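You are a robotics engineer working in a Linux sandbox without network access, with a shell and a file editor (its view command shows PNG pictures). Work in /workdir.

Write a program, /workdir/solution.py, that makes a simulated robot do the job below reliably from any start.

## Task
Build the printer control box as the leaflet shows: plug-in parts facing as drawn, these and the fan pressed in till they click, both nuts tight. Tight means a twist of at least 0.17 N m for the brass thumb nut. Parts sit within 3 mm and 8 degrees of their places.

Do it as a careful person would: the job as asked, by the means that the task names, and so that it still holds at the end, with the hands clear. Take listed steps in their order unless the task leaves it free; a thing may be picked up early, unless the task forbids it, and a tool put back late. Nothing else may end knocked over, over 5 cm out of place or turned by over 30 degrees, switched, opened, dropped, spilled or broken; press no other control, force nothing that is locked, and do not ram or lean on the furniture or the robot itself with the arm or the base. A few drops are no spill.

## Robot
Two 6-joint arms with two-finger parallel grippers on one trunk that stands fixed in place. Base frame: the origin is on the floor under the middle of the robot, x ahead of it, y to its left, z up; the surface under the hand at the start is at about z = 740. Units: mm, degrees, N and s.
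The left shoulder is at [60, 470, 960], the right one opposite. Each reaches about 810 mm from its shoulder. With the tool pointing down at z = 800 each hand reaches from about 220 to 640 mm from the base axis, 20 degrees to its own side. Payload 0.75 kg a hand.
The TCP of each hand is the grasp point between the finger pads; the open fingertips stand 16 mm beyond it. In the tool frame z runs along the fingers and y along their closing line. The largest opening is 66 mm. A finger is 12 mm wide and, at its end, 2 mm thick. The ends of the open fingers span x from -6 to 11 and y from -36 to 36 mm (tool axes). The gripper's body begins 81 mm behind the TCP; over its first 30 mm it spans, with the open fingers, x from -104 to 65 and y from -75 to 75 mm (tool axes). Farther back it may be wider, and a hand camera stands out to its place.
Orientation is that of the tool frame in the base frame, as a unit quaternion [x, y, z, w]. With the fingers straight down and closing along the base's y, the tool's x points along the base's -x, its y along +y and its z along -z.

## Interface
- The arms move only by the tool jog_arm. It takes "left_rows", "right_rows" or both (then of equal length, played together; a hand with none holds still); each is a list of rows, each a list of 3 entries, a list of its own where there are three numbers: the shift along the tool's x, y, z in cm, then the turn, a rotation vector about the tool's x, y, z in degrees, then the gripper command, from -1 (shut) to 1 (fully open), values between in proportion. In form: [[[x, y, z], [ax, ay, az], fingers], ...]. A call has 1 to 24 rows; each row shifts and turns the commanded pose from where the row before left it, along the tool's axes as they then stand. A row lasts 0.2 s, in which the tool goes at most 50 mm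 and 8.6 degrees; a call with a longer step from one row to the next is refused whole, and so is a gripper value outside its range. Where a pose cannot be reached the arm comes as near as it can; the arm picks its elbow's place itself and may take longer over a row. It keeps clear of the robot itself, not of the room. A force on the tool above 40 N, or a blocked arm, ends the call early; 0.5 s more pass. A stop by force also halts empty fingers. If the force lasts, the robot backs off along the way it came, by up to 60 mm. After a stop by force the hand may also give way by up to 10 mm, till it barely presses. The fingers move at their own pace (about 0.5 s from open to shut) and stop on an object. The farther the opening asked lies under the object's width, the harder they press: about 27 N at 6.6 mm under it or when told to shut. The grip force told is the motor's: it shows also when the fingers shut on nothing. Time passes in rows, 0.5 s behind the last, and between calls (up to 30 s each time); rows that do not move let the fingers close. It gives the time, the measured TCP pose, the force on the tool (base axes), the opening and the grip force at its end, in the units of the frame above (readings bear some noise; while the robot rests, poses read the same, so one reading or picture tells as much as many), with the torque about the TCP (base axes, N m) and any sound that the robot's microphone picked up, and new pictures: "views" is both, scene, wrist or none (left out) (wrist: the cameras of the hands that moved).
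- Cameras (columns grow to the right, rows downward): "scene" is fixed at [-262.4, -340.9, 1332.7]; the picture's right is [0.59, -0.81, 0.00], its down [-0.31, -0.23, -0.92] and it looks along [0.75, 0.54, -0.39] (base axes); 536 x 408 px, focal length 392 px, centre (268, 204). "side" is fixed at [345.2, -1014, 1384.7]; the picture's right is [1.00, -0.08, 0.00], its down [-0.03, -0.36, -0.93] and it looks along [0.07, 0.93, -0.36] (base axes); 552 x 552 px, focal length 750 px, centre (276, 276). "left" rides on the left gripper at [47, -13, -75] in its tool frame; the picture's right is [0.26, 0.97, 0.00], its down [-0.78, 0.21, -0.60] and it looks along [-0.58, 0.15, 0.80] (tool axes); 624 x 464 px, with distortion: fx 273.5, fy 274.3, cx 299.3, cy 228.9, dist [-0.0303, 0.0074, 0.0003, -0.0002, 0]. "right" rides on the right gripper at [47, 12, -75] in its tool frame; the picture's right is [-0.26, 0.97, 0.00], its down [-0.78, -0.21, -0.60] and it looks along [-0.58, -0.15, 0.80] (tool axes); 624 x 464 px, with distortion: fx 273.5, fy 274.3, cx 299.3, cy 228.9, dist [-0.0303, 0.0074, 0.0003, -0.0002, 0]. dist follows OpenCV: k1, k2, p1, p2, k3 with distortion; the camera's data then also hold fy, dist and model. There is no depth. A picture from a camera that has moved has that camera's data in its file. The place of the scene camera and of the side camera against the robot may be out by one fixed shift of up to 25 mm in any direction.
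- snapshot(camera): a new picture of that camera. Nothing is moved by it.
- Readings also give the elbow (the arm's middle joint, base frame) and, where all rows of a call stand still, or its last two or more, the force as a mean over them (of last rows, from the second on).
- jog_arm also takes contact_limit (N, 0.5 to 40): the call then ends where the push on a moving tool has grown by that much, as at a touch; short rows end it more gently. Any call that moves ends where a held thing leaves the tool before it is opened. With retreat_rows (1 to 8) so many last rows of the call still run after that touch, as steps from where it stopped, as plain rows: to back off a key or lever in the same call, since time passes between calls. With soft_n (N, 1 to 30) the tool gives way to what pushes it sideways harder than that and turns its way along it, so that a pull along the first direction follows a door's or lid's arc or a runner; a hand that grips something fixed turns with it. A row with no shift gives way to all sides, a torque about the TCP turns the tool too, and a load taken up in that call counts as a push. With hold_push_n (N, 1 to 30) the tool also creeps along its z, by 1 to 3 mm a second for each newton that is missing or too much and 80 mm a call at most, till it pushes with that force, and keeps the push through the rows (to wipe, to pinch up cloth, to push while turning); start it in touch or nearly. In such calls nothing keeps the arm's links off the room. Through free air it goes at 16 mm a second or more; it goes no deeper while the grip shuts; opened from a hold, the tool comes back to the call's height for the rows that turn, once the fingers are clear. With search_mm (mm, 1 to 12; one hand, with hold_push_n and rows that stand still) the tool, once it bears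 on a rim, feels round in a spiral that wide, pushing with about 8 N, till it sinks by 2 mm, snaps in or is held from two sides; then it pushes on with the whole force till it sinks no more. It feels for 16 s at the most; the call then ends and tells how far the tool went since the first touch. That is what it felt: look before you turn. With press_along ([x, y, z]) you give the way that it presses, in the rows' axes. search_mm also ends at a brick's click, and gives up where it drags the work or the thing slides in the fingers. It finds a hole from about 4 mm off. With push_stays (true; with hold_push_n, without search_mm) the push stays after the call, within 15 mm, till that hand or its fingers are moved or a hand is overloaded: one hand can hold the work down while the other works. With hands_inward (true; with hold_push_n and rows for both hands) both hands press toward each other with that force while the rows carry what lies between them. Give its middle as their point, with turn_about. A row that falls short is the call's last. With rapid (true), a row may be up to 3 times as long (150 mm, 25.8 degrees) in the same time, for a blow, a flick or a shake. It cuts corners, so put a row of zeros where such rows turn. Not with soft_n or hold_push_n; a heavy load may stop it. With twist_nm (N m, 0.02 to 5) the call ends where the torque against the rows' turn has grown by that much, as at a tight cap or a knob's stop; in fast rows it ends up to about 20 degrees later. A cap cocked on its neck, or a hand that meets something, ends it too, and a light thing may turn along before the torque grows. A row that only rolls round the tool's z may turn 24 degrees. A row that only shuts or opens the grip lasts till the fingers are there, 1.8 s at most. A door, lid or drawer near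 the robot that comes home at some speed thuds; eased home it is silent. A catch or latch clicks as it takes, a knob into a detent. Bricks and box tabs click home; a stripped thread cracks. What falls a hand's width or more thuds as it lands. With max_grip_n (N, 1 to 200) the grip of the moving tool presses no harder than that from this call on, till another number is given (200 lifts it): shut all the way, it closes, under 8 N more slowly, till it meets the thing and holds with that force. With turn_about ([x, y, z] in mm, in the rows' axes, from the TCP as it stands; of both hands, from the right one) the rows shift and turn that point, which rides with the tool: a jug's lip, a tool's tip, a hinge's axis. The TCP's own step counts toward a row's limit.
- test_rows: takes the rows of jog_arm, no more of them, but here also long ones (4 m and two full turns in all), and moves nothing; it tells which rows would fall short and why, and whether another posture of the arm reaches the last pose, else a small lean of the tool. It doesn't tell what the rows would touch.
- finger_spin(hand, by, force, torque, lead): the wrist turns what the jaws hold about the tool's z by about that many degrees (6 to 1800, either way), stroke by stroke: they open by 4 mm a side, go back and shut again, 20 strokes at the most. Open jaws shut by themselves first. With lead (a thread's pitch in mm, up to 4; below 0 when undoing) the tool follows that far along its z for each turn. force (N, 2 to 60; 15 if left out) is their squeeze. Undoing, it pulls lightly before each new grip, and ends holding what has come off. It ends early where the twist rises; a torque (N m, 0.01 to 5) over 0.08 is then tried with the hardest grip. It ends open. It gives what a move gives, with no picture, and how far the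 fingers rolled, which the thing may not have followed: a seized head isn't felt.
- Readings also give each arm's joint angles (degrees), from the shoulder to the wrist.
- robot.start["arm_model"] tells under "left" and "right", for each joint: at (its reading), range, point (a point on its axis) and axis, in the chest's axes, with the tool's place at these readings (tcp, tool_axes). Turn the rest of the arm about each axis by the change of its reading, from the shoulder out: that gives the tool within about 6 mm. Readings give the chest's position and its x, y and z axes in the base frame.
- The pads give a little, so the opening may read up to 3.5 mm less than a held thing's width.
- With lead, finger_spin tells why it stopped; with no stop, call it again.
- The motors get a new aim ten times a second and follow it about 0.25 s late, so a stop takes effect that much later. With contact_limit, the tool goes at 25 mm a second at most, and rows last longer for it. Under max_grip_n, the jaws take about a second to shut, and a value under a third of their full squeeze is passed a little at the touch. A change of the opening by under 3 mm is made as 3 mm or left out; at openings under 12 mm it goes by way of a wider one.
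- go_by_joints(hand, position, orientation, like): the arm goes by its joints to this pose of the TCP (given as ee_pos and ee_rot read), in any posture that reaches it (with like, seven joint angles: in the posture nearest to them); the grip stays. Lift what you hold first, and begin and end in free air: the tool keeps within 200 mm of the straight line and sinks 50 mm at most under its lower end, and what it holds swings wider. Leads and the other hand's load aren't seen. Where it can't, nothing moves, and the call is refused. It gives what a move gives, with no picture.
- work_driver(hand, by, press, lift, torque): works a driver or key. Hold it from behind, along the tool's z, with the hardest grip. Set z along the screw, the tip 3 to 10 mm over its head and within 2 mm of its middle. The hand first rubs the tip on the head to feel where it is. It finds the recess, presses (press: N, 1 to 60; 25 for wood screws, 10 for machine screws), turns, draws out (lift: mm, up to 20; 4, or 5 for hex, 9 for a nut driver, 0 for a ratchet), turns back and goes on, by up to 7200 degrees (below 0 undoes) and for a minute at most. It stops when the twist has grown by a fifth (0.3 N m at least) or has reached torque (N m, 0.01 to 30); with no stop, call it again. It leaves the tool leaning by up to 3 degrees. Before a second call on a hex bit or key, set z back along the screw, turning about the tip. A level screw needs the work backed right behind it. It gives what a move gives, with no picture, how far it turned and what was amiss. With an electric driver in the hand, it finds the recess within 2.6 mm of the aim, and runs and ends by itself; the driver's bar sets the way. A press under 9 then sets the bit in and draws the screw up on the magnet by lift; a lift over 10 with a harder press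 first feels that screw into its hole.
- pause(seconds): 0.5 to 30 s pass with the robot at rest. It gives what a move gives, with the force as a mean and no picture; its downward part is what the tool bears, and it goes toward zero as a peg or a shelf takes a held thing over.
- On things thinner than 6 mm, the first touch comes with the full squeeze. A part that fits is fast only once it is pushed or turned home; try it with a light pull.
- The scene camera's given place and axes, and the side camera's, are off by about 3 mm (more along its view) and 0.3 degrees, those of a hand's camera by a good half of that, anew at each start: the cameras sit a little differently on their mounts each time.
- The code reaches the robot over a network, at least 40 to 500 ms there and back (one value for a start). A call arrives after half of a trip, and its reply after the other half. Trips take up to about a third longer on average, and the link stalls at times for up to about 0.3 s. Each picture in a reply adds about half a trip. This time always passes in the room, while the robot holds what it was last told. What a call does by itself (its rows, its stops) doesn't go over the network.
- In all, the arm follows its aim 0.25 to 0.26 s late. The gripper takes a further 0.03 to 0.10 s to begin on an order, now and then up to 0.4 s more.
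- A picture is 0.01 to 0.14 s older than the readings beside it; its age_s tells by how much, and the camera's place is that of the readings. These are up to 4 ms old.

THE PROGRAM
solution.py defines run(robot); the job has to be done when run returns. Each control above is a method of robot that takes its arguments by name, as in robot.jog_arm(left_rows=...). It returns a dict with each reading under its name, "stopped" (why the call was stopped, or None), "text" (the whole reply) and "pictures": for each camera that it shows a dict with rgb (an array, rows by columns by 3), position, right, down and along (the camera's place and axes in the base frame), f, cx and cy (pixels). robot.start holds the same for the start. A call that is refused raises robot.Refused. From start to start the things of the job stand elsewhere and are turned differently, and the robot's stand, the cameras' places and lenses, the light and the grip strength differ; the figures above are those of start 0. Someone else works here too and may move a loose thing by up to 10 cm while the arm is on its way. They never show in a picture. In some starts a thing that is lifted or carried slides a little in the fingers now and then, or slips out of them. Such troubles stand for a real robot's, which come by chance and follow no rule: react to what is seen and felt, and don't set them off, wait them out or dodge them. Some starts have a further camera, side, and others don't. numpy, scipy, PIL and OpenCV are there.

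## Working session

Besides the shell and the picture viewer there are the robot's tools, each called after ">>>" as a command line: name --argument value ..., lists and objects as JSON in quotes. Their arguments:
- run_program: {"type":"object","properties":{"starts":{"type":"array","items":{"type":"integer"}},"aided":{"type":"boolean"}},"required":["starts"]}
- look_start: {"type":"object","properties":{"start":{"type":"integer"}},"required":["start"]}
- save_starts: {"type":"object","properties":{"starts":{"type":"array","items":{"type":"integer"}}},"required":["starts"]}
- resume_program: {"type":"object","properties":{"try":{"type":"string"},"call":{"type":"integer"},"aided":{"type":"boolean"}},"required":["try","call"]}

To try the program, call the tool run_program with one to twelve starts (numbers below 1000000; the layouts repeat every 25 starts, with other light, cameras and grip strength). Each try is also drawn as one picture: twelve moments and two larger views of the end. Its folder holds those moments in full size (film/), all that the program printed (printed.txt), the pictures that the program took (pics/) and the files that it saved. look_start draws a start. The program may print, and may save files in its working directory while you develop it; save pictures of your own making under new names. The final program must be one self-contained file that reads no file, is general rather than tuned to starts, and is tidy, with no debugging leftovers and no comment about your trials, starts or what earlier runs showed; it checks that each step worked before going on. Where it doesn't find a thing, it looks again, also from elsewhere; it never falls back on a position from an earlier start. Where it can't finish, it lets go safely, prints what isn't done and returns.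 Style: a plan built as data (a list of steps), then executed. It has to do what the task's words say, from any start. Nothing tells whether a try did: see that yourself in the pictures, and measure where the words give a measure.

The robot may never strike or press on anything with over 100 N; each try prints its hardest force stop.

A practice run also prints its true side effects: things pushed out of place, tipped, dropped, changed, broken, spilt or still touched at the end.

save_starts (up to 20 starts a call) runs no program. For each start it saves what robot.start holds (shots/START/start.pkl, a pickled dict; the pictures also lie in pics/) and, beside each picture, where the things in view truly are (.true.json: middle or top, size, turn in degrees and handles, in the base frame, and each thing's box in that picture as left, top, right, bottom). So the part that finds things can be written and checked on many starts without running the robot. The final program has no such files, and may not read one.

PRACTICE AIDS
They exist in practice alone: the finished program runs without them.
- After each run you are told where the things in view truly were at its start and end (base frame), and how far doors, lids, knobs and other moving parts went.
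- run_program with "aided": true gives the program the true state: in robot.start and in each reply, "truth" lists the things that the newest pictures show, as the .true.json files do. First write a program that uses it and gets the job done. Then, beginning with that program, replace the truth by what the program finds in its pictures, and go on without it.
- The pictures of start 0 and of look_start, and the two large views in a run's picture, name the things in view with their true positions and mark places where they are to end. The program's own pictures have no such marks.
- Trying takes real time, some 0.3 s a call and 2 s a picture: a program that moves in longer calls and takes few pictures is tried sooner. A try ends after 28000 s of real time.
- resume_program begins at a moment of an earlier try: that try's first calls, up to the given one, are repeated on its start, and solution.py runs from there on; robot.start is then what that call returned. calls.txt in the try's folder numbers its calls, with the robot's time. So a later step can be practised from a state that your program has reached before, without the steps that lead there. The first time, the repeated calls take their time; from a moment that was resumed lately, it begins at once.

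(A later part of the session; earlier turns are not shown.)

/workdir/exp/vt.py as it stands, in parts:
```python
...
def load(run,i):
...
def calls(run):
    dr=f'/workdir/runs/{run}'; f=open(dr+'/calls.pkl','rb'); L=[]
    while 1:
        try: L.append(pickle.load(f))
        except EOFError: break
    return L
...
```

```bash
cd /workdir && cat src/e_arm.py src/f_bench.py src/g_hand.py
```

```text
# ---------------------------------------------------------------- the arms

# How far a joint's command must lead it before it moves: for friction, for friction under load and for
# sag, the last two for each metre of the hand's lever about the joint.
FRICTION = np.array([0.15, 0.38, 0.05, 0.15, 0.22, 0.19])
LOAD_FRICTION = np.array([0, 1.6, 1.37, 0, 0, 0])
SAG = np.array([0, 2.93, 1.0, 4.0, 0, 0])
STIFFNESS = np.array([150, 220, 340, 80, 135, 11])  # N m for each radian
JOINTS = [0, 1, 3, 4, 5, 6]


class Arm:
    """One arm. `reading` and `command` are the motors' angles; poses going in and out are true ones."""

    def __init__(self, robot, name):
        self.robot, self.name = robot, name
        shoulder = np.add(robot.start["chest position"], robot.start["arm_model"][name]["point"][1])
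        self.chain = Chain(np.round(shoulder), -1 if name == "left" else 1)
        self.offsets = np.zeros(6)
        self.more_lead, self.more_slack = np.zeros(6), np.zeros(6)
        self.clicked = False
        self.take(robot.start)
        self.command, self.jaws = self.reading, self.opening

    def take(self, reply):
        """Takes the readings from a reply and tells whether the call ran to its end."""
        self.reply = reply
        self.clicked |= any(sound in reply["text"] for sound in ("snap", "click"))
        self.opening = reply[self.name + "_opening"]
        coarse = np.array(reply[self.name + "_joint angles"])[JOINTS]
        miss = reply[self.name + "_ee_pos"] - self.chain.forward(coarse)[:3, 3]
        self.reading = coarse + np.linalg.pinv(self.chain.jacobian(coarse)[:3]) @ miss
        if reply["stopped"]:
            self.command = self.reading
        return not reply["stopped"]

    @property
    def joints(self):
        return self.reading + self.offsets

    @property
    def push(self):
        return self.reply[self.name + "_wrist_force"][2]

    @property
    def tool(self):
        return self.chain.forward(self.joints)

    def send(self, command):
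        """Gives the motors an absolute command near by, which is truer than rows are."""
        goal = self.chain.forward(command)
        try:
            reply = self.robot.go_by_joints(hand=self.name, position=goal[:3, 3].tolist(),
                                            orientation=Rotation.from_matrix(goal[:3, :3]).as_quat().tolist(),
                                            like=self.reply[self.name + "_joint angles"])
        except self.robot.Refused:
            return self.play([command])
        self.command = command
        return self.take(reply)

    def play(self, commands, pace=8.0, **options):
        """Sends the motors through these angles in short rows that turn the tool by `pace` at most."""
        rows, here = [], self.chain.forward(self.command)
        for command in commands:
            change = command - self.command
            speeds = [self.chain.jacobian(q) @ change for q in np.linspace(self.command, command, 4)]
            count = int(max(max(norm(v[:3]) / 42, norm(v[3:]) / pace) for v in speeds)) + 1
            for q in np.linspace(self.command, command, count + 1)[1:]:
                step, here = inverse(here) @ self.chain.forward(q), self.chain.forward(q)
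                rows.append([*np.round([step[:3, 3] / 10, rotvec(step)], 7).tolist(), min(2 * self.jaws / FULL_OPENING - 1, 1)])
            self.command = command
        for first in range(0, len(rows), 24):
            if not self.take(self.robot.jog_arm(**{self.name + "_rows": rows[first:first + 24]}, **options)):
                return False
        return True

    def lead(self, q, change):
        """How far each command has to be ahead of its joint for the joint to make this change."""
        levers = -np.degrees(self.chain.jacobian(q, (0, 0, -110))[2]) / 1000
        slack = FRICTION + LOAD_FRICTION * np.abs(levers) + self.more_slack
        return np.clip(change / 0.05, -1, 1) * slack - SAG * levers + self.more_lead

    def follow(self, path):
        """Moves through these true joint angles; where a joint turns about, its slack is taken up first."""
        commands = [self.command]
        for before, q in zip([self.joints] + path, path):
            taut = before - self.offsets + self.lead(before, q - before)
            if np.abs(taut - commands[-1]).max() > 0.7:
                commands.append(taut)
            commands.append(q - self.offsets + self.lead(q, q - before))
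        return self.play(commands[1:])

    def step(self, T, free=False):
        """Moves the tool a short way to T. A step through free air also shows how great the slack is."""
        q = self.chain.solve(T)
        change, far = q - self.joints, norm(gap(self.tool, T)[:3]) > 5
        lead, lag = self.lead(q, change), self.command - self.reading
        if far and np.abs(lead - lag)[:3].max() > 0.6:
            self.send(self.command + 0.8 * (lead - lag))
        arrived = self.send(q - self.offsets + lead)
        if free and arrived and self.push < 8:
            shortfall = 0.25 * np.clip(q - self.joints, -0.4, 0.4) * (np.abs(change) > 0.1) * (np.abs(change) < 4)
            self.more_lead += shortfall
            self.more_slack += shortfall * np.sign(change)
        return arrived

    def press(self, T, force):
        """Presses down on what the fingertips bear on, plumb with T, each joint giving its due share."""
        here, below = (self.chain.solve(shift(z=self.tool[2, 3] - T[2, 3] - drop) @ T) for drop in (0, 1))
        torques = -force * np.degrees(self.chain.jacobian(here, FINGER_TIP)[2]) / 1000
        command = below - self.offsets + self.lead(here, 2 * (below - here)) + np.degrees(torques / STIFFNESS)
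        return self.play(np.linspace(self.command, command, 4)[1:])

    def press_till_click(self, T, most, stray):
        """Presses harder and harder till a click is heard, the push reads `most`, or the hand strays this far aside."""
        for force in range(6, 50, 3):
            miss = carry(self.tool, FINGER_TIP) - carry(T, FINGER_TIP)
            if self.clicked or self.push > most or norm(miss[:2]) > stray or miss[2] < -4 or not self.press(T, force):
                break
            log('   pressed', force, gap(T, self.tool)[:3], self.reply[self.name + '_wrist_force'], self.clicked)  # dev

    def roll(self, to, pace, **options):
        """Rolls the wrist to this angle about the tool's z; gives how far it went and whether it was stopped."""
        before = self.joints[5]
        ended = self.play([np.r_[self.command[:5], self.chain.sense * to - self.offsets[5]]], pace, **options)
        return abs(self.joints[5] - before), not ended

    def twist(self, torque):
        """Turns the fingertips slowly about their middle by up to 60 degrees; tells whether this torque ended it."""
        rows = {self.name + "_rows": [[[0, 0, 0], [0, 0, 2.5], -1]] * 24}
        self.take(self.robot.jog_arm(**rows, turn_about=[FINGER_TIP[0], 0, 0], twist_nm=torque))
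        return "torque" in (self.reply["stopped"] or "")

    def relax(self):
        """Takes the strain off the joints without moving them."""
        self.send(self.reading + self.lead(self.joints, np.zeros(6)))

    def set_jaws(self, opening):
        self.jaws = opening
        self.play([self.command])


# ---------------------------------------------------------------- what stands on the bench

BENCH = 740.0
FAR = 45.0
FLAT_TOPS = {"module board": 8, "hood board": 8, "case": 6, "main board": 0, "hood": 33}


class Trouble(Exception):
    """A step did not work this time."""


class NoWay(Trouble):
    """No grasp takes a thing where it is to go."""


class Thing:
    def __init__(self, kind, T, shape=None):
        self.kind, self.T, self.shape = kind, T, shape or SHAPES[kind]
        self.seat = None
        self.tried = []
        self.clicked, self.presses = False, 0

    @property
    def middle(self):
        return carry(self.T, self.shape.middle)

    def covers(self, points, margin=0):
        """Whether these points lie over or under the thing, which stands upright, or this near to it."""
        return (np.abs((points[..., :2] - self.T[:2, 3]) @ self.T[:2, :2]) < self.shape.half[:2] + margin).all(-1)


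def obstacle(corners):
    return Thing("obstacle", pose(), Shape([("black", np.asarray(corners, float))], 20.0))


class Bench:
    """The things as they were last seen. A part that is built in has a seat: its pose in the case."""

    def __init__(self):
        self.things = []
        self.obstacles = [obstacle(box("black", (-200, 165), 1400, (0, 850))[1])]
        self.front = 0.0

    def all(self, *kinds):
        return [thing for thing in self.things if thing.kind in kinds]

    def one(self, kind):
        return self.all(kind)[0]

    def others(self, *without):
        return [thing for thing in self.things if thing not in without]

    def box(self):
        """The case and all that is built into it."""
        return [thing for thing in self.things if thing.seat is not None]

    def loose(self, *kinds):
        return [thing for thing in self.all(*kinds) if thing.seat is None]

    def built_in(self, kind, seat):
        """The thing of this kind that is on or over this seat, if there is one."""
        return next((thing for thing in self.box() if thing.kind == kind and norm(gap(thing.seat, seat)[:2]) < 1), None)

    def move_box(self, T):
        for thing in self.box():
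            thing.T = T @ thing.seat

    def room(self, points, without=(), floor=BENCH):
        """How far each point is from the nearest thing, up to FAR."""
        room = np.minimum(points[:, 2] - floor, FAR)
        for thing in self.others(*without) + self.obstacles:
            room = np.minimum(room, thing.shape.distance((points - thing.T[:3, 3]) @ thing.T[:3, :3], FAR))
        return room

    def level(self, points):
        """The height of the uppermost flat top at each point."""
        levels = np.full(np.shape(points)[:-1], BENCH)
        for thing in self.all(*FLAT_TOPS):
            levels = np.maximum(levels, thing.covers(points) * (thing.T[2, 3] + FLAT_TOPS[thing.kind]))
        return levels

    def rise_to_rest(self, thing):
        """How far a thing has to be raised for it just to touch the flat top that it seems to lie on."""
        lowest = min(carry(thing.T, thing.shape.corners), key=lambda corner: corner[2])
        return min(self.level(np.array([lowest, thing.middle])) - lowest[2], key=abs)


# ---------------------------------------------------------------- moving and looking with one hand

JOINT_RANGE = np.array([[-100, -70, 25, -120, 16, -168], [100, 66, 165, 120, 121, 168]])
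GRIPPER_BLOCKS = [((-22, 22), (-75, 75), (-100, -66)), ((44, 62), (-22, 22), (-92, -74)),
                  ((-104, -50), (-22, 22), (-135, -103)), ((-45, 28), (-35, 35), (-190, -100))]
Shot = namedtuple("Shot", "hand image reading opening")


@functools.lru_cache(maxsize=None)
def hand_points(opening):
    """Points all over the fingers and the gripper, and the room that each of them needs."""
    points, needs = [], []
    for z in (16.6, 14.5, 12, 9, 6, 2, -2, -7, -12, -18, -25, -32, -40, -50, -60):
        low, high, inner, outer = (np.interp(z, (-40, 16.6), ends) for ends in ((-22, -1), (23, 8.8), (5.7, 0), (27, 2.1)))
        for x, y, side in itertools.product(np.linspace(low, high, 6), np.linspace(inner, outer, 3), (-1, 1)):
            points.append((x, side * (y + opening / 2), z))
            needs.append(0.07 * (16.6 - z))
    for spans in GRIPPER_BLOCKS:
        block = list(itertools.product(*(np.linspace(a, b, int((b - a) / 19) + 2) for a, b in spans)))
        points += block
        needs += [8.0] * len(block)
    return np.array(points), np.array(needs)


def spare_range(q):
    """How far these joint angles are from the nearest end of their working range."""
    return np.minimum(q - JOINT_RANGE[0], JOINT_RANGE[1] - q).min(-1)


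class Hand(Arm):
    """An arm with its camera, which keeps itself and what it holds clear of the things on the bench."""

    def __init__(self, robot, name, bench):
        super().__init__(robot, name)
        self.bench = bench
        self.camera = Camera(robot.start["pictures"][name], self.tool)
        self.held = self.grip = self.way = None
        self.grip_edges, self.askew = 0.0, False
        self.home = shift(290, 0.95 * self.chain.shoulder[1], BENCH + 220) @ DOWN

    def shoot(self):
        self.take(self.robot.pause(seconds=0.5))
        rgb = self.robot.snapshot(camera=self.name)["pictures"][self.name]["rgb"]
        return Shot(self, self.camera.lens.straighten(rgb), self.reading, self.opening)

    def view(self, shot):
        camera = self.camera
        return View(camera.lens, shot.image * camera.gain, self.chain.forward(shot.reading + self.offsets) @ camera.mount,
                    camera.hidden(shot.opening))

    def reaches(self, T, margin=0):
        return spare_range(self.chain.solve(T)) >= margin

    def leeway(self, T):
        """The least spare room round the hand and its load with the tool at T."""
        points, needs = hand_points(round(max(self.opening, self.jaws)))
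        if self.held:
            load = carry(self.grip, self.held.shape.points[::5])
            points, needs = np.r_[points, load], np.r_[needs, np.zeros(len(load))]
        return (self.bench.room(carry(T, points), [self.held]) - needs).min()

    def route(self, T):
        """Joint angles that lead to T, over the lowest arch that gains room as it leaves its two ends."""
        ends = [(end, self.leeway(end)) for end in (self.tool, T)]
        for lift in (0, 20, 45, 80, 130, 190):
            level = max(self.tool[2, 3], T[2, 3]) + lift - 20
            path = [np.clip(self.chain.solve(shift(z=level - end[2, 3]) @ end), *JOINT_RANGE)
                    for end, _ in ends if lift and level > end[2, 3] + 5] + [self.chain.solve(T)]
            between = [self.chain.forward(q) for a, b in zip([self.joints] + path, path)
                       for q in np.linspace(a, b, int(np.abs((b - a) / (2, 2, 3, 5, 5, 12)).max()) + 3)[1:-1]]
            if all(self.leeway(here) + 2 >= min(28, *(room + 0.25 * norm(here[:3, 3] - end[:3, 3]) for end, room in ends))
                   for here in between):
                break
        return path

    def move(self, T):
        while not self.follow(self.route(T)):
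            if self.held or "left the tool" not in self.reply["stopped"]:
                raise Trouble("the %s arm was stopped on its way" % self.name)

    def line(self, T):
        """Moves the tool straight to T."""
        twist = gap(self.tool, T)
        shares = np.linspace(0, 1, int(norm(twist[:3]) / 12) + 2)[1:]
        return self.follow([self.chain.solve(nudge(self.tool, share * twist)) for share in shares])

    def reach(self, T, tolerance=1.0):
        """Steps through free air to T and corrects what the fingertips missed it by; height counts half."""
        for _ in range(4):
            arrived = self.step(T, free=True)
            miss = carry(T, FINGER_TIP) - carry(self.tool, FINGER_TIP)
            if not arrived or (self.push > 11 and miss[2] < -3):
                raise Trouble("the %s hand met something on its way" % self.name)
            if norm(miss * (1, 1, 0.5)) < tolerance:
                break
        log('   reach', _ + 1, miss, self.more_lead[1:3] * 10, self.more_slack[1:3] * 10)  # dev

    def sink(self, T, heights, strain=1.8):
        """Steps down through these heights above T till the hand is held up by this much; gives the height reached."""
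        for height in heights:
            before = self.tool[2, 3]
            self.step(shift(z=height) @ T)
            log('   sink', height, gap(T, self.tool)[:3], self.reply[self.name + '_wrist_force'][2])  # dev
            if self.tool[2, 3] - T[2, 3] > height + strain and before - self.tool[2, 3] < 0.6:
                break
        return self.tool[2, 3] - T[2, 3]

    def park(self):
        if norm(gap(self.tool, self.home)) > 25:
            self.move(self.home)

    def viewpoints(self, point, distance):
        """The tool poses in reach that show the point from this distance, and the directions they see it from."""
        outward = heading(point - self.chain.shoulder)
        leans = np.array([turn(z=outward) @ turn(y=-lean) @ turn(x=side)
                          for lean in (-15, 0, 15, 30, 45) for side in (-30, -15, 0, 15, 30)])
        aims = carry(self.camera.mount, distance * unit(np.array([(0, -0.45, 1), (0, -0.12, 1)])))
        rolls = np.array([turn(z=roll) @ DOWN @ pose(-aim) for roll in range(0, 360, 20) for aim in aims])
        poses = (pose(point) @ leans[:, None] @ rolls).reshape(-1, 4, 4)
        poses = poses[self.reaches(poses)]
        return poses, unit((poses @ self.camera.mount)[:, :3, 3] - point)

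    def travel(self, poses):
        """A measure of the way to each pose, about in seconds."""
        return np.abs((self.chain.solve(poses) - self.joints) / (25, 25, 30, 40, 40, 40)).max(-1)

    def shoot_from(self, poses, costs):
        """Takes a picture from the cheapest of these poses that has room."""
        self.jaws = 0 if self.held else FULL_OPENING
        for T in poses[np.argsort(costs)]:
            if self.leeway(T) > 20:
                self.move(T)
                return self.shoot()
        raise Trouble("there is no free place to look from")
```

```bash
cd /workdir && cat lg.sh; ./lg.sh 022_start27 827 1040 'xxxx' 200 | head -120
```

```text
#!/bin/bash
# lg.sh RUN from to [exclude regex]
awk -v a=$2 -v b=$3 '{n=substr($1,2)+0} n>=a&&n<=b' /workdir/runs/$1/log.txt | grep -Ev "${4:- sink | reach | pressed }" | sed 's/\[-\?0\. -\?0\. -\?0\. -\?0\. -\?0\. -\?0\. *\]/=/' | cut -c1-${5:-190}
#827 released True [0.8 -0.4 0.9] yaw179 tilt2 case[400, 64]-89
#827 == STEP 9 plug the blue fuse into socket 15A
#827 way blue fuse 87 10.61 [('left', 19, 22, 19, [400, -54, 742], 90), ('right', 19, 54, 35, [378, 88, 753], 0)] 72
#828 !! ['head pan, tilt: [-3.9, 59.9]']
#829 !! ['head pan, tilt: [-3.9, 59.9]']
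#830 !! ['head pan, tilt: [-3.9, 59.9]']
#831 !! ['head pan, tilt: [-3.9, 59.9]']
#832 see blue fuse 0.72 0.91 [0.9 0. -1.5 -2.3 0.1 -1.3] 1.52
#833 !! ['head pan, tilt: [-3.9, 59.9]']
#834 !! ['head pan, tilt: [-3.9, 59.9]']
#835 !! ['head pan, tilt: [-3.9, 59.9]']
#836 !! ['head pan, tilt: [-3.9, 59.9]']
#837 !! ['head pan, tilt: [-3.9, 59.9]']
#838 !! ['head pan, tilt: [-3.9, 59.9]']
#838 reach 4 [-0.9 0.8 -1.2] [-0.4 -0.9] [1.3 -0.3]
#839 !! ['head pan, tilt: [-3.9, 59.9]']
#840 see blue fuse 0.72 0.92 [0. 0.3 -0.3 0. -0.2 0.4] 1.07
#841 !! ['head pan, tilt: [-3.9, 59.9]']
#842 !! ['head pan, tilt: [-3.9, 59.9]']
#842 reach 2 [-0. -0.6 0.4] [-0.4 -0.9] [1.3 -0.3]
#843 !! ['head pan, tilt: [-3.9, 59.9]']
#843 grip 19 17.90
#844 !! ['head pan, tilt: [-3.9, 59.9]']
#845 !! ['head pan, tilt: [-3.9, 59.9]']
#846 !! ['head pan, tilt: [-3.9, 59.9]']
#847 !! ['head pan, tilt: [-3.9, 59.9]']
#848 in hand NEW 0.37 0.63 0.89 [-0.8 -0.1 0.1 0. 0.2 -0.2] 17.90
#849 !! ['head pan, tilt: [-3.9, 59.9]']
#850 !! ['head pan, tilt: [-3.9, 59.9]']
#851 !! ['head pan, tilt: [-3.9, 59.9]']
#852 in hand  0.63 0.63 0.81  17.90
#853 !! ['head pan, tilt: [-3.9, 59.9]']
#854 !! ['head pan, tilt: [-3.9, 59.9]']
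#854 reach 2 [0.2 -0.9 1.7] [-1.1 -0.5] [1. 0.1]
#855 !! ['head pan, tilt: [-3.9, 59.9]']
#855 sink 2.00 [0.9 -1.2 3.3] 2.20
#856 !! ['head pan, tilt: [-3.9, 59.9]']
#856 sink 0.80 [-1. 1.5 -1.3] 4.20
#857 !! ['head pan, tilt: [-3.9, 59.9]']
#857 sink -0.40 [-0.4 0.1 -1.3] -3.00
#858 !! ['head pan, tilt: [-3.9, 59.9]']
#858 sink -1.60 [0.1 -0.1 -1.7] 0.90
#859 !! ['head pan, tilt: [-3.9, 59.9]']
#859 sink -2.80 [-0.2 -0.5 -1.3] 3.20
#860 !! ['head pan, tilt: [-3.9, 59.9]']
#860 sink -4.00 [0.4 -0.9 -1.5] 10.60
#861 !! ['head pan, tilt: [-3.9, 59.9]']
#862 !! ['head pan, tilt: [-3.9, 59.9]']
#863 !! ['head pan, tilt: [-3.9, 59.9]']
#864 !! ['head pan, tilt: [-3.9, 59.9]']
#865 !! ['head pan, tilt: [-3.9, 59.9]']
#866 !! ['head pan, tilt: [-3.9, 59.9]']
#867 !! ['head pan, tilt: [-3.9, 59.9]']
#868 see blue fuse 0.76 0.87 [1. -1.5 -1.6 0.3 0.3 -0.3] 1.64
#868 way blue fuse 90 7.95 [('right', 19, 0, 0, [400, -54, 742], 90), ('right', 19, 54, 35, [378, 88, 753], 0)] 59
#869 !! ['head pan, tilt: [-3.9, 59.9]']
#870 !! ['head pan, tilt: [-3.9, 59.9]']
#871 !! ['head pan, tilt: [-3.9, 59.9]']
#872 !! ['head pan, tilt: [-3.9, 59.9]']
#873 see blue fuse 0.69 0.30 [-0.3 0.8 -1.8 1.7 -0.7 1.8] 2.14
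#874 !! ['head pan, tilt: [-3.9, 59.9]']
#875 !! ['head pan, tilt: [-3.9, 59.9]']
#875 reach 1 [0.5 -0.2 0.8] [0. -0.4] [0. 1.5]
#876 !! ['head pan, tilt: [-3.9, 59.9]']
#877 see blue fuse 0.49 0.46 [-0.3 -0.2 0.8 -0.1 0.3 -0.4] 0.20
#878 !! ['head pan, tilt: [-3.9, 59.9]']
#879 !! ['head pan, tilt: [-3.9, 59.9]']
#880 !! ['head pan, tilt: [-3.9, 59.9]']
#880 reach 3 [-0.1 -0.6 -0.2] [0.2 -0.5] [0.2 1.6]
#881 !! ['head pan, tilt: [-3.9, 59.9]']
#881 grip 19 17.90
#882 !! ['head pan, tilt: [-3.9, 59.9]']
#883 !! ['head pan, tilt: [-3.9, 59.9]']
#884 !! ['head pan, tilt: [-3.9, 59.9]']
#885 !! ['head pan, tilt: [-3.9, 59.9]']
#886 !! ['head pan, tilt: [-3.9, 59.9]']
#887 in hand NEW 0.41 0.56 0.57 [0.7 0.3 -0.9 0.8 3.8 0.5] 17.90
#888 !! ['head pan, tilt: [-3.9, 59.9]']
#889 !! ['head pan, tilt: [-3.9, 59.9]']
#890 in hand  0.38 0.75 0.37  17.90
#891 !! ['head pan, tilt: [-3.9, 59.9]']
#891 reach 1 [-0.1 0.1 -0.2] [0.1 -0.2] [0.1 1.3]
#892 !! ['head pan, tilt: [-3.9, 59.9]']
#892 sink 2.00 [-0.7 -0.3 1.2] 3.20
#893 !! ['head pan, tilt: [-3.9, 59.9]']
#893 sink 0.80 [-0.4 -0.3 0.4] 5.30
#894 !! ['head pan, tilt: [-3.9, 59.9]']
#894 sink -0.40 [0.6 0.8 0.4] 5.20
#895 !! ['head pan, tilt: [-3.9, 59.9]']
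#895 sink -1.60 [1. 0.8 0.4] 12.00
#896 !! ['head pan, tilt: [-3.9, 59.9]']
#897 !! ['head pan, tilt: [-3.9, 59.9]']
#898 !! ['head pan, tilt: [-3.9, 59.9]']
#899 !! ['head pan, tilt: [-3.9, 59.9]']
#900 !! ['head pan, tilt: [-3.9, 59.9]']
#901 !! ['head pan, tilt: [-3.9, 59.9]']
#902 !! ['head pan, tilt: [-3.9, 59.9]']
#903 see blue fuse 0.63 0.47 [0.9 0.2 -1.8 1.8 -2.5 0.5] 2.48
#903 way blue fuse 91 8.03 [('right', 19, 3, 0, [400, -54, 742], 90), ('right', 19, 54, 35, [378, 88, 753], 0)] 56
#904 !! ['head pan, tilt: [-3.9, 59.9]']
#905 !! ['head pan, tilt: [-3.9, 59.9]']
#906 !! ['head pan, tilt: [-3.9, 59.9]']
#907 see blue fuse 0.55 0.52 [-0. 0.2 -1.1 0. -0.9 0.1] 1.22
#908 !! ['head pan, tilt: [-3.9, 59.9]']
#909 !! ['head pan, tilt: [-3.9, 59.9]']
#910 !! ['head pan, tilt: [-3.9, 59.9]']
#911 !! ['head pan, tilt: [-3.9, 59.9]']
#911 reach 2 [-0.7 -0.1 0.7] [-0.6 -0.1] [0.1 0.7]
#912 !! ['head pan, tilt: [-3.9, 59.9]']
#913 see blue fuse 0.49 0.49 [0. -0.2 0.5 0. 0.5 0.3] 0.06
#914 !! ['head pan, tilt: [-3.9, 59.9]']
#915 !! ['head pan, tilt: [-3.9, 59.9]']
#916 !! ['head pan, tilt: [-3.9, 59.9]']
#917 !! ['head pan, tilt: [-3.9, 59.9]']
#918 !! ['head pan, tilt: [-3.9, 59.9]']
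#918 reach 4 [1.1 0.2 0.2] [-0.2 -0.2] [0.6 0.8]
#919 !! ['head pan, tilt: [-3.9, 59.9]']
#919 grip 19 17.90
#920 !! ['head pan, tilt: [-3.9, 59.9]']
#921 !! ['head pan, tilt: [-3.9, 59.9]']
```

```bash
cd /workdir && ./lg.sh 022_start27 827 1300 'head pan| sink | reach | pressed |see |grip|in hand' 220 | head -70; grep -l 'head pan' runs/022_*/log.txt
```

```text
#827 released True [0.8 -0.4 0.9] yaw179 tilt2 case[400, 64]-89
#827 == STEP 9 plug the blue fuse into socket 15A
#827 way blue fuse 87 10.61 [('left', 19, 22, 19, [400, -54, 742], 90), ('right', 19, 54, 35, [378, 88, 753], 0)] 72
#868 way blue fuse 90 7.95 [('right', 19, 0, 0, [400, -54, 742], 90), ('right', 19, 54, 35, [378, 88, 753], 0)] 59
#903 way blue fuse 91 8.03 [('right', 19, 3, 0, [400, -54, 742], 90), ('right', 19, 54, 35, [378, 88, 753], 0)] 56
#940 way blue fuse 91 8.03 [('right', 19, 2, 0, [400, -54, 742], 90), ('right', 19, 54, 35, [378, 88, 753], 0)] 56
#973 way blue fuse 91 8.03 [('right', 19, 2, 0, [400, -54, 742], 90), ('right', 19, 54, 35, [378, 88, 753], 0)] 56
#1004 way blue fuse 92 8.04 [('right', 19, 3, 0, [400, -54, 742], 90), ('right', 19, 54, 35, [378, 88, 753], 0)] 56
#1038 TROUBLE the blue fuse could not be turned the right way up
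#1042 way blue fuse 92 8.03 [('right', 19, 3, 0, [400, -54, 742], 90), ('right', 19, 54, 35, [378, 87, 753], 0)] 69
#1079 way blue fuse 92 8.04 [('right', 19, 4, 0, [400, -54, 742], 90), ('right', 19, 54, 35, [378, 87, 753], 0)] 69
#1111 way blue fuse 92 8.03 [('right', 19, 2, 0, [400, -54, 742], 90), ('right', 19, 54, 35, [378, 87, 753], 0)] 68
#1143 way blue fuse 92 8.03 [('right', 19, 2, 0, [400, -54, 742], 90), ('right', 19, 54, 35, [378, 87, 753], 0)] 69
#1176 way blue fuse 89 5.48 [('right', 19, 54, 35, [378, 87, 753], 0)] 12
#1196 box main board 0.56 0.88 [-0.4 2.2 1.4 -0.2 0.5 -0.2]
#1199 box main board 0.56 0.88 [0. 0. -0.1 0. -0. 0. ]
#1203 feeler [0. 0.]
#1207 entered blue fuse -3.50 true [0.4 0.6 6.9] yaw179 tilt3 case[400, 64]-89
#1213 rose 4.07 0.55
#1229 released True [0.4 0.6 0.9] yaw179 tilt3 case[400, 63]-89
#1229 == STEP 10 plug the green plug into socket POWER
#1229 way green plug 89 5.09 [('right', 21, 29, 53, [411, -242, 740], 7), ('right', 12, 14, 14, [377, 57, 753], 0)] 16
#1265 way green plug 0 0.65 [('right', 12, 15, 14, [377, 57, 753], 0)] 2
#1285 box main board 0.63 0.86 [-0.2 -0.5 1. -0.2 0.4 -0. ]
#1288 box main board 0.64 0.85 [0.1 0.1 0. -0. -0. 0. ]
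#1289 feeler [0. 0.]
#1296 entered green plug 1.28 true [0.9 0.6 5.8] yaw-0 tilt2 case[400, 64]-89
runs/022_start27/log.txt
runs/022_start29/log.txt
```

```bash
cd /workdir && for r in 3 5 6 7 8 10 25 29 36; do echo "--- $r"; awk '/== STEP 8/,/== STEP 10/' runs/022_start$r/log.txt | grep -E 'way |TROUBLE|released|pressed home|entered|rose' | sed "s/'//g" | cut -c1-200; done
```

```text
--- 3
#847 way red fuse 88 12.31 [(left, 19, 0, 1, [511, 315, 750], 90)] 26
#881 way red fuse 89 7.21 [(left, 19, 2, 0, [516, 324, 750], 90), (left, 19, 54, 35, [360, 114, 753], 0)] 74
#916 way red fuse 87 4.51 [(left, 19, 52, 35, [360, 114, 753], 0)] 7
#950 entered red fuse -0.70 true [0.8 -0.4 5.9] yaw180 tilt0 case[398, 65]-89
#956 rose 3.75 0.51
#971 released True [-0.2 -0.4 0.9] yaw-180 tilt0 case[399, 65]-89
#971 way blue fuse 90 11.69 [(left, 19, 35, 55, [496, 416, 748], 0), (left, 19, 0, 0, [359, 89, 753], 0)] 53
#1003 way blue fuse 0 0.00 [(left, 19, 0, 0, [359, 89, 753], 0)] 2
#1038 entered blue fuse 0.64 true [0.4 0.6 5.9] yaw-180 tilt2 case[398, 65]-89
#1051 released True [0.4 0.6 0.9] yaw-180 tilt2 case[398, 65]-89
--- 5
#706 way red fuse 87 5.02 [(left, 19, 52, 35, [370, 108, 753], 0)] 9
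#741 entered red fuse 0.84 true [0.8 -0.4 4.9] yaw179 tilt3 case[399, 63]-89
#752 released True [0. -1. 0.9] yaw-180 tilt4 case[399, 63]-90
#752 way blue fuse 88 11.04 [(left, 19, 43, 45, [508, 272, 748], 0), (left, 19, 0, 0, [370, 85, 753], 0)] 50
#784 way blue fuse 2 0.00 [(left, 19, 2, 0, [370, 85, 753], 0)] 2
#809 TROUBLE the blue fuse was not where it had been
#813 way blue fuse 88 12.28 [(left, 19, 0, 2, [511, 219, 750], 90)] 28
#849 way blue fuse 90 13.42 [(left, 19, 1, 0, [524, 215, 750], 90), (left, 19, 44, 45, [520, 224, 748], 0), (left, 19, 0, 0, [370, 84, 753], 0)] 204
#886 way blue fuse 86 10.85 [(left, 19, 41, 45, [532, 212, 748], 0), (left, 19, 0, 0, [370, 84, 753], 0)] 46
#920 way blue fuse 1 0.00 [(left, 19, 1, 0, [370, 84, 753], 0)] 2
#949 entered blue fuse -0.01 true [0.4 0.6 5.9] yaw178 tilt1 case[400, 62]-89
#955 rose 4.08 0.57
#972 released True [0.4 0.6 0.9] yaw178 tilt2 case[400, 63]-89
--- 6
#710 way red fuse 87 4.07 [(left, 19, 52, 35, [368, 160, 753], 0)] 5
#743 entered red fuse -1.46 true [-0.2 -0.4 5.9] yaw179 tilt1 case[403, 112]-89
#750 rose 4.25 0.56
#763 released False [0. -1. 4.9] yaw-180 tilt8 case[402, 112]-90
#789 pressed home True -1.19 [0. -0. -0.1] yaw-179 tilt1 case[402, 112]-90
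#789 way blue fuse 87 8.60 [(left, 19, 3, 0, [388, 238, 742], 90), (left, 19, 54, 35, [366, 136, 753], 0)] 69
#825 way blue fuse 87 5.52 [(left, 19, 52, 35, [366, 136, 753], 0)] 12
#855 entered blue fuse -1.52 true [0.4 0.6 5.9] yaw180 tilt0 case[401, 113]-89
#861 rose 4.83 0.56
#878 released True [0.4 -0.4 1.9] yaw179 tilt7 case[402, 113]-89
--- 7
#564 way red fuse 89 5.61 [(left, 19, 49, 40, [318, 108, 753], 0)] 9
#598 entered red fuse -0.18 true [0. 1. 5.9] yaw-180 tilt4 case[355, 60]-90
#604 rose 4.23 0.61
#620 released False [-1. 0. 3.9] yaw-180 tilt2 case[356, 60]-90
#644 pressed home True 0.12 [-1. 0. 0.9] yaw-180 tilt1 case[356, 60]-90
#644 way blue fuse 89 10.02 [(left, 19, 1, 0, [340, 178, 742], 90), (left, 19, 54, 35, [319, 82, 753], 0)] 115
#678 way blue fuse 89 7.17 [(left, 19, 54, 35, [319, 82, 753], 0)] 13
#704 TROUBLE the blue fuse lay askew in the fingers
#728 way blue fuse 89 9.81 [(left, 19, 0, 0, [340, 178, 742], 90), (left, 19, 54, 35, [315, 83, 753], 0)] 104
#763 way blue fuse 85 6.57 [(left, 19, 50, 35, [315, 83, 753], 0)] 13
#798 entered blue fuse 0.64 true [0. -0. 4.9] yaw-178 tilt1 case[355, 60]-90
#805 rose 4.26 0.52
#820 released False [0. -1. 3.9] yaw-179 tilt10 case[355, 61]-90
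#846 pressed home True -0.14 [0. 0. 0.9] yaw-180 tilt1 case[355, 60]-90
--- 8
#707 way red fuse 87 6.97 [(left, 19, 17, 14, [488, 407, 750], 90), (left, 19, 54, 35, [317, 113, 753], 0)] 62
#743 way red fuse 86 3.71 [(left, 19, 51, 35, [317, 113, 753], 0)] 4
#775 entered red fuse -1.57 true [0. -0. 4.9] yaw-179 tilt1 case[353, 62]-90
#779 rose 4.45 0.54
#794 released False [-1. -1. 3.9] yaw-179 tilt6 case[353, 63]-90
#816 pressed home True -0.15 [0. -1. 0.9] yaw-179 tilt5 case[353, 63]-90
#816 way blue fuse 114 9.87 [(left, 19, 34, 10, [356, 316, 742], 90), (left, 19, 54, 35, [317, 89, 753], 0)] 81
#834 TROUBLE the blue fuse was not gripped
#839 way blue fuse 109 9.70 [(left, 19, 28, 14, [356, 316, 742], 90), (left, 19, 54, 35, [318, 88, 753], 0)] 64
#856 TROUBLE the blue fuse was not where it had been
#860 way blue fuse 88 9.26 [(left, 19, 8, 4, [467, 299, 750], 90), (left, 19, 54, 35, [318, 88, 753], 0)] 64
#895 way blue fuse 88 6.19 [(left, 19, 53, 35, [318, 88, 753], 0)] 9
#925 entered blue fuse -2.40 true [-0.6 0.6 5.9] yaw179 tilt1 case[353, 62]-89
#931 rose 4.79 0.51
#946 released True [0. 0. 0.9] yaw-180 tilt1 case[352, 63]-90
--- 10
#695 way red fuse 89 5.15 [(left, 19, 49, 40, [316, 106, 753], 0)] 9
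#731 entered red fuse -0.22 true [0. -0. 5.9] yaw179 tilt1 case[352, 61]-90
#737 rose 3.30 0.54
#755 released False [0. -1. 3.9] yaw-180 tilt8 case[351, 61]-90
#781 pressed home True -0.26 [0. 0. 0.9] yaw-180 tilt1 case[352, 61]-90
#781 way blue fuse 90 8.90 [(left, 19, 0, 0, [443, 191, 750], 90), (left, 19, 54, 35, [315, 81, 753], 0)] 99
#799 TROUBLE the blue fuse was not where it had been
#803 way blue fuse 90 8.94 [(left, 19, 0, 0, [431, 191, 750], 90), (left, 19, 54, 35, [315, 81, 753], 0)] 104
#840 way blue fuse 86 6.29 [(left, 19, 51, 35, [315, 81, 753], 0)] 13
#876 entered blue fuse 1.69 true [-0. -1. 5.9] yaw180 tilt5 case[352, 61]-90
#887 released False [0. -1. 3.9] yaw-180 tilt11 case[352, 61]-90
#912 pressed home True 0.09 [0. 0. 0.9] yaw-180 tilt5 case[352, 61]-90
--- 25
#631 way red fuse 88 6.48 [(left, 19, 5, 0, [395, 323, 750], 90), (left, 19, 54, 35, [316, 207, 753], 0)] 60
#662 way red fuse 97 6.49 [(left, 19, 4, 4, [395, 311, 750], 90), (left, 19, 54, 35, [316, 207, 753], 0)] 82
#703 way red fuse 87 6.48 [(left, 19, 2, 0, [419, 299, 750], 90), (left, 19, 54, 35, [316, 207, 753], 0)] 50
#735 way red fuse 87 3.78 [(left, 19, 52, 35, [316, 207, 753], 0)] 5
#767 entered red fuse -0.23 true [-0. -0. 4.9] yaw-180 tilt3 case[353, 158]-90
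#771 rose 4.10 0.56
#787 released True [0. 0. 0.9] yaw-180 tilt2 case[354, 158]-90
#787 way blue fuse 88 13.39 [(left, 20, 0, 2, [283, 396, 742], 90)] 52
#823 way blue fuse 87 10.09 [(left, 19, 22, 24, [292, 401, 742], 90), (left, 19, 54, 35, [317, 184, 753], 0)] 62
#858 way blue fuse 86 6.53 [(left, 19, 51, 35, [317, 184, 753], 0)] 12
#892 entered blue fuse 0.23 true [0. -1. 5.9] yaw180 tilt1 case[354, 158]-90
#898 rose 4.01 0.56
#915 released True [0. -1. 0.9] yaw-180 tilt8 case[354, 158]-90
--- 29
#660 way red fuse 89 12.54 [(left, 19, 0, 0, [296, 251, 742], 90)] 31
#690 way red fuse 90 6.84 [(left, 19, 1, 0, [287, 239, 742], 90), (left, 19, 49, 40, [316, 157, 753], 0)] 73
#723 way red fuse 87 4.23 [(left, 19, 47, 40, [316, 157, 753], 0)] 7
#753 entered red fuse -0.33 true [0. 0. 4.9] yaw-180 tilt2 case[350, 110]-90
#758 rose 4.67 0.61
#774 released True [-0. 0. 0.9] yaw-180 tilt4 case[350, 110]-90
#774 way blue fuse 91 12.51 [(left, 19, 0, 3, [463, 375, 750], 90)] 34
#808 way blue fuse 91 8.03 [(left, 19, 2, 0, [472, 370, 750], 90), (left, 19, 54, 35, [315, 135, 753], 0)] 84
#842 way blue fuse 89 5.46 [(left, 19, 54, 35, [315, 135, 753], 0)] 11
#872 entered blue fuse -0.09 true [-0. -0. 5.9] yaw-180 tilt1 case[350, 110]-90
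#878 rose 4.38 0.51
#894 released False [0. -2. 3.9] yaw-180 tilt11 case[349, 112]-90
#918 pressed home True -0.45 [0. 0. 0.9] yaw-180 tilt0 case[348, 112]-90
--- 36
#720 way red fuse 88 8.47 [(left, 19, 2, 0, [516, 252, 750], 90), (left, 19, 54, 35, [372, 115, 753], 0)] 65
#751 way red fuse 85 4.66 [(left, 19, 51, 35, [372, 115, 753], 0)] 9
#786 entered red fuse -0.93 true [0.8 -0.4 5.9] yaw180 tilt2 case[404, 63]-89
#791 rose 2.87 0.55
#807 released False [0.8 -1.4 3.9] yaw-180 tilt7 case[404, 64]-89
#829 pressed home True -0.31 [0.8 -0.4 0.9] yaw-180 tilt0 case[404, 64]-89
#829 way blue fuse 88 10.91 [(left, 19, 43, 45, [556, 416, 748], 0), (left, 19, 0, 0, [372, 89, 753], 0)] 47
#864 way blue fuse 3 0.01 [(left, 19, 3, 0, [372, 89, 753], 0)] 2
#881 TROUBLE the blue fuse was not where it had been
#885 way blue fuse 89 13.53 [(left, 19, 2, 0, [572, 407, 750], 90), (left, 19, 44, 45, [568, 416, 748], 0), (left, 19, 0, 0, [372, 90, 753], 0)] 155
#920 way blue fuse 85 10.79 [(left, 19, 40, 45, [580, 416, 748], 0), (left, 19, 0, 0, [372, 90, 753], 0)] 47
#969 way blue fuse 90 11.00 [(left, 19, 45, 45, [580, 416, 748], 0), (left, 19, 0, 0, [372, 90, 753], 0)] 47
#1004 way blue fuse 4 0.01 [(left, 19, 4, 0, [372, 90, 753], 0)] 2
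#1038 entered blue fuse -0.05 true [-0.6 0.6 6.9] yaw-1 tilt4 case[405, 63]-89
#1044 rose 6.94 0.52
#1061 released True [0.4 0.6 0.9] yaw-1 tilt3 case[404, 63]-89
```

```bash
cd /workdir && cat exp/dev.py | head -120; cat ld.py | head -60
```

```text
# ---- development wrapper
import pickle,time,traceback
np.set_printoptions(suppress=True,linewidth=200,precision=1)
LOG=None
def log(*a):
    s=' '.join(f'{v:.2f}' if isinstance(v,(float,np.floating)) else ' '.join(str(v).split()).replace('[ ','[') for v in a)
    print(f'#{Recorder.n}',s,file=LOG,flush=True)
def brief(T): return f'{T[:3,3]} r{rotvec(T)}'
class Recorder:
    n=0; truth=None
    def __init__(s,robot):
        s.robot=robot; s.start=robot.start; s.Refused=robot.Refused; s.f=open('calls.pkl','wb'); s.keep('start',{},robot.start)
    def keep(s,name,k,r):
        r=dict(r); r['pictures']={c:{a:b for a,b in p.items() if a!='rgb'} for c,p in (r.get('pictures') or {}).items()}
        if r.get('truth'): Recorder.truth=r['truth']
        if r.get('stopped'): log('!! STOPPED',r['stopped'])
        pickle.dump((name,k,r,{a.name:(np.array(a.command),np.array(a.offsets)) for a in ARMS}),s.f); s.f.flush()
        ex=[l for l in r['text'].split('\n') if not l.startswith(('left_','right_','time','chest')) and 'joints allow' not in l and 'stops so far' not in l and 'picture' not in l and l not in('','taken')]
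        if ex and name!='start': log('!!',ex)
    def __getattr__(s,name):
        def call(**k):
            if Recorder.n>CFG.get('cap',3000): raise RuntimeError('call cap')
            try: r=getattr(s.robot,name)(**k)
            except s.Refused as e: log('REFUSED',name,e); raise
            Recorder.n+=1; s.keep(name,k,r); return r
        return call
ARMS=[]
_init=Arm.__init__
def _i(s,*a): _init(s,*a); ARMS.append(s)
Arm.__init__=_i
_run=run
def run(robot):
    global LOG
    LOG=open('log.txt','w'); t=time.time(); rec=Recorder(robot); CFG.update(eval(open('/workdir/cfg.txt').read()))
    if robot.start['time']>0:
        src=CFG['from']; first=pickle.load(open(f'/workdir/runs/{src[0]}/start.pkl','rb')); rec.start={**first,**robot.pause(seconds=.5),'pictures':first['pictures']}; Recorder.n+=1; rec.keep('pause',{},rec.start)
    else: CFG['from']=None
    pickle.dump(rec.start,open('start.pkl','wb'))
    try: _run(rec)
    except Exception: log(traceback.format_exc()[-900:]); print('CRASH')
    save('end',False)
    log('real',time.time()-t,'cpu',time.process_time())
STATE=[]
KINDN={'motor driver':'driver','radio module':'radio','red blade fuse':'red fuse','blue blade fuse':'blue fuse','green terminal plug':'green plug','orange terminal plug':'orange plug','brass thumb nut':'nut','case fan':'fan','main board':'main board','control case':'case','case hood':'hood','module board':'module board','hood board':'hood board'}
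def save(tag,shots=True):
    f=STATE[0]; T=f.bench.things
    d=dict(n=Recorder.n,things=[{k:v for k,v in vars(t).items() if k!='shape'} for t in T],obst=[o.shape.solids[0][1] for o in f.bench.obstacles],front=f.bench.front,
      hands=[dict(offsets=h.offsets,command=h.command,jaws=h.jaws,mount=h.camera.mount,gain=h.camera.gain,reading=h.reading,held=T.index(h.held) if h.held in T else None,grip=h.grip) for h in f.hands],
      shots=[(f.hands.index(s.hand),cv2.imencode('.png',s.image)[1],s.reading,s.opening) for s in f.shots] if shots else [],extra=STATE[1:])
    pickle.dump(d,open(f'state_{tag}.pkl','wb'))
def restore(f,path):
    d=pickle.load(open(path,'rb')); b=f.bench; b.front=d['front']; b.obstacles=[obstacle(c) for c in d['obst']]; b.things=[]
    for t in d['things']: b.things.append(Thing(t['kind'],t['T'])); vars(b.things[-1]).update(t)
    for h,e in zip(f.hands,d['hands']):
        h.offsets,h.command,h.jaws,h.camera.mount,h.camera.gain,h.grip=[e[k] for k in('offsets','command','jaws','mount','gain','grip')]; h.held=None if e['held'] is None else b.things[e['held']]
    f.shots=[Shot(f.hands[k],cv2.imdecode(im,1),q,o) for k,im,q,o in d['shots']]
    return d
def report(bench):
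    log('front',bench.front,[h.offsets for h in ARMS])
    for t in bench.things: log(t.kind,t.middle,'yaw',round(heading(t.T[:3,0])),'tilt',round(angle(t.T[:3,2],UP)),'up',t.T[2,:3])
CFG={}
def skip(b,number):
    src=CFG['from']
    if not STATE:
        STATE.extend([b.finder,{}])
        if src:
            d=restore(b.finder,f'/workdir/runs/{src[0]}/state_{src[1]}.pkl'); b.bench.one('case').seat=pose()
            if d['extra']: vars(b).update(d['extra'][0])
        if CFG.get('exec'): exec(open('/workdir/'+CFG['exec']).read(),{**globals(),'b':b})
    if CFG.get('exec'): return True
    STATE[1]={k:v for k,v in vars(b).items() if k in('case_home',)}
    if src and number<src[2] or number in CFG.get('skip',()): return True
    if number<=CFG.get('last',99)+1: save(number,number<=1); log('== STEP',number,PLAN[number].words)
    return number>CFG.get('last',99)
LAST={}
_shoot=Hand.shoot
def _s(h): LAST[h.name]=_shoot(h); return LAST[h.name]
Hand.shoot=_s
def dump(tag,hand,thing,fit):
    s=LAST[hand.name]; v=hand.chain.forward(s.reading+hand.offsets)
    with open('fits.pkl','ab') as f: pickle.dump(dict(n=Recorder.n,tag=tag,hand=hand.name,kind=thing.kind,T=fit.T,tool=v,mount=hand.camera.mount,gain=hand.camera.gain,opening=s.opening,edges=fit.edges,png=cv2.imencode('.jpg',s.image,[1,98,cv2.IMWRITE_JPEG_SAMPLING_FACTOR,cv2.IMWRITE_JPEG_SAMPLING_FACTOR_444])[1]),f)

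def true_gap(thing,seat,case):
    L=Recorder.truth or []; C=[t for t in L if t['name']==('main board' if seat[2,3]<14 and thing.kind in SMALL else 'control case')] or [t for t in L if t['name']=='case hood']; M=[t for t in L if KINDN.get(t['name'])==thing.kind]
    if not C or not M: return None
    T=shift(*C[0]['centre'][:2],740)@turn(z=C[0]['yaw'])@seat; m=carry(T,thing.shape.middle); t=min(M,key=lambda t:norm(t['centre']-m))
    return f"{t['centre']-m} yaw{wrap(t['yaw']-heading(T[:3,0])):.0f} tilt{t['tilt']} case{[int(v) for v in C[0]['centre'][:2]]}{C[0]['yaw']:.0f}"
import glob
for _f in sorted(glob.glob('/workdir/src/*.py')): exec(compile(open(_f).read(),_f,'exec'))
if 'run' not in globals(): run=None
exec(open('/workdir/exp/dev.py').read())
exec(open('/workdir/exp/vt.py').read())
np.set_printoptions(precision=1)
import os; os.path.exists('/workdir/v/a.png') and os.remove('/workdir/v/a.png')
```

```bash
cd /workdir && export OMP_NUM_THREADS=1 && cat > exp/m30.py <<'E'
import pickle,sys,glob,numpy as np
def recs(run):
    f=open(f'/workdir/runs/{run}/calls.pkl','rb')
    while True:
        try: yield pickle.load(f)
        except EOFError: return
first=True
for d in sorted(glob.glob('/workdir/runs/'+sys.argv[1])):
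    run=d.split('/')[-1]; last={}
    for n,(name,k,r,_) in enumerate(recs(run)):
        T=r.get('truth') or []
        if first and T: print([t for t in T if 'fuse' in t['name']][:1]); first=False
        mb=[t for t in T if t['name']=='main board']
        for t in T:
            if t['name'] in('red blade fuse','blue blade fuse','green terminal plug','orange terminal plug','radio module','case fan','main board','case hood'): last[t['name']]=t
        D=[t for t in T if t['name']=='motor driver']
        if len(D)==4: last['drv']=D
    print(run,' '.join(f"{k[:6]}:{t['centre'][2]:.0f}/{t['tilt']}" if k!='drv' else 'drv:'+','.join(f"{u['centre'][2]:.0f}/{u['tilt']}" for u in t) for k,t in sorted(last.items())))
E
python3 exp/m30.py '02[12]_start*'
```

```text
[{'name': 'red blade fuse', 'centre': [394.0, 324.0, 751.0], 'size': [5.0, 19.0, 19.0], 'yaw': -92.0, 'tilt': 90, 'foot_top_z': [748.0, 753.0]}]
021_start0 blue b:743/90 case f:799/0 case h:778/0 drv:765/0,765/0,765/0,765/0 green :765/1 main b:763/0 orange:765/0 radio :769/0 red bl:764/1
021_start1 blue b:764/1 case f:799/0 case h:778/0 drv:765/0,765/0,765/0,765/0 green :766/1 main b:763/0 orange:765/0 radio :769/0 red bl:764/2
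021_start11 blue b:764/0 case f:758/0 case h:778/0 drv:765/0,750/0,765/0,765/0 green :765/2 main b:763/0 orange:766/3 radio :769/0 red bl:764/0
021_start2 blue b:743/90 case f:758/0 case h:769/0 drv:16/167,20/167,24/167,12/167 green :750/0 main b:14/167 orange:750/0 radio :15/167 red bl:15/166
021_start4 blue b:764/0 case f:799/0 case h:778/0 drv:765/0,765/0,758/0,765/0 green :750/93 main b:763/0 orange:765/0 radio :769/0 red bl:743/90
021_start9 blue b:764/0 case f:800/0 case h:778/0 drv:765/0,765/0,765/0,765/0 green :765/1 main b:763/0 orange:765/0 radio :768/0 red bl:764/0
022_start10 blue b:764/3 case f:799/0 case h:778/0 drv:765/0,765/0,765/0,765/0 green :765/2 main b:763/0 orange:765/0 radio :768/0 red bl:764/1
022_start25 blue b:764/0 case f:799/0 case h:778/0 drv:765/0,765/0,765/0,765/0 green :765/1 main b:763/0 orange:765/0 radio :768/0 red bl:764/0
022_start27 blue b:764/0 case f:799/0 case h:778/0 drv:765/0,765/0,765/0,765/0 green :765/1 main b:763/0 orange:765/0 radio :768/0 red bl:764/1
022_start29 blue b:764/0 case f:799/0 case h:778/0 drv:765/0,765/0,765/0,765/0 green :765/1 main b:763/0 orange:765/0 radio :768/0 red bl:764/0
022_start3 blue b:764/0 case f:799/0 case h:778/0 drv:765/0,765/0,765/0,765/0 green :765/2 main b:763/0 orange:765/0 radio :768/0 red bl:764/0
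022_start36 blue b:764/0 case f:799/0 case h:778/0 drv:765/0,765/0,765/0,765/0 green :765/2 main b:763/0 orange:765/0 radio :768/0 red bl:764/0
022_start5 blue b:764/0 case f:799/0 case h:778/0 drv:765/0,765/0,765/0,765/0 green :765/1 main b:763/0 orange:765/0 radio :768/0 red bl:764/1
022_start6 blue b:765/0 case f:799/0 case h:778/0 drv:765/0,765/0,765/0,765/0 green :765/1 main b:763/0 orange:765/0 radio :768/0 red bl:764/0
022_start7 blue b:764/0 case f:799/0 case h:778/0 drv:765/0,765/0,765/0,765/0 green :765/0 main b:763/0 orange:765/0 radio :768/0 red bl:764/1
022_start8 blue b:764/0 case f:799/0 case h:778/0 drv:765/0,765/0,765/0,765/0 green :765/1 main b:763/0 orange:765/0 radio :769/0 red bl:764/4
```

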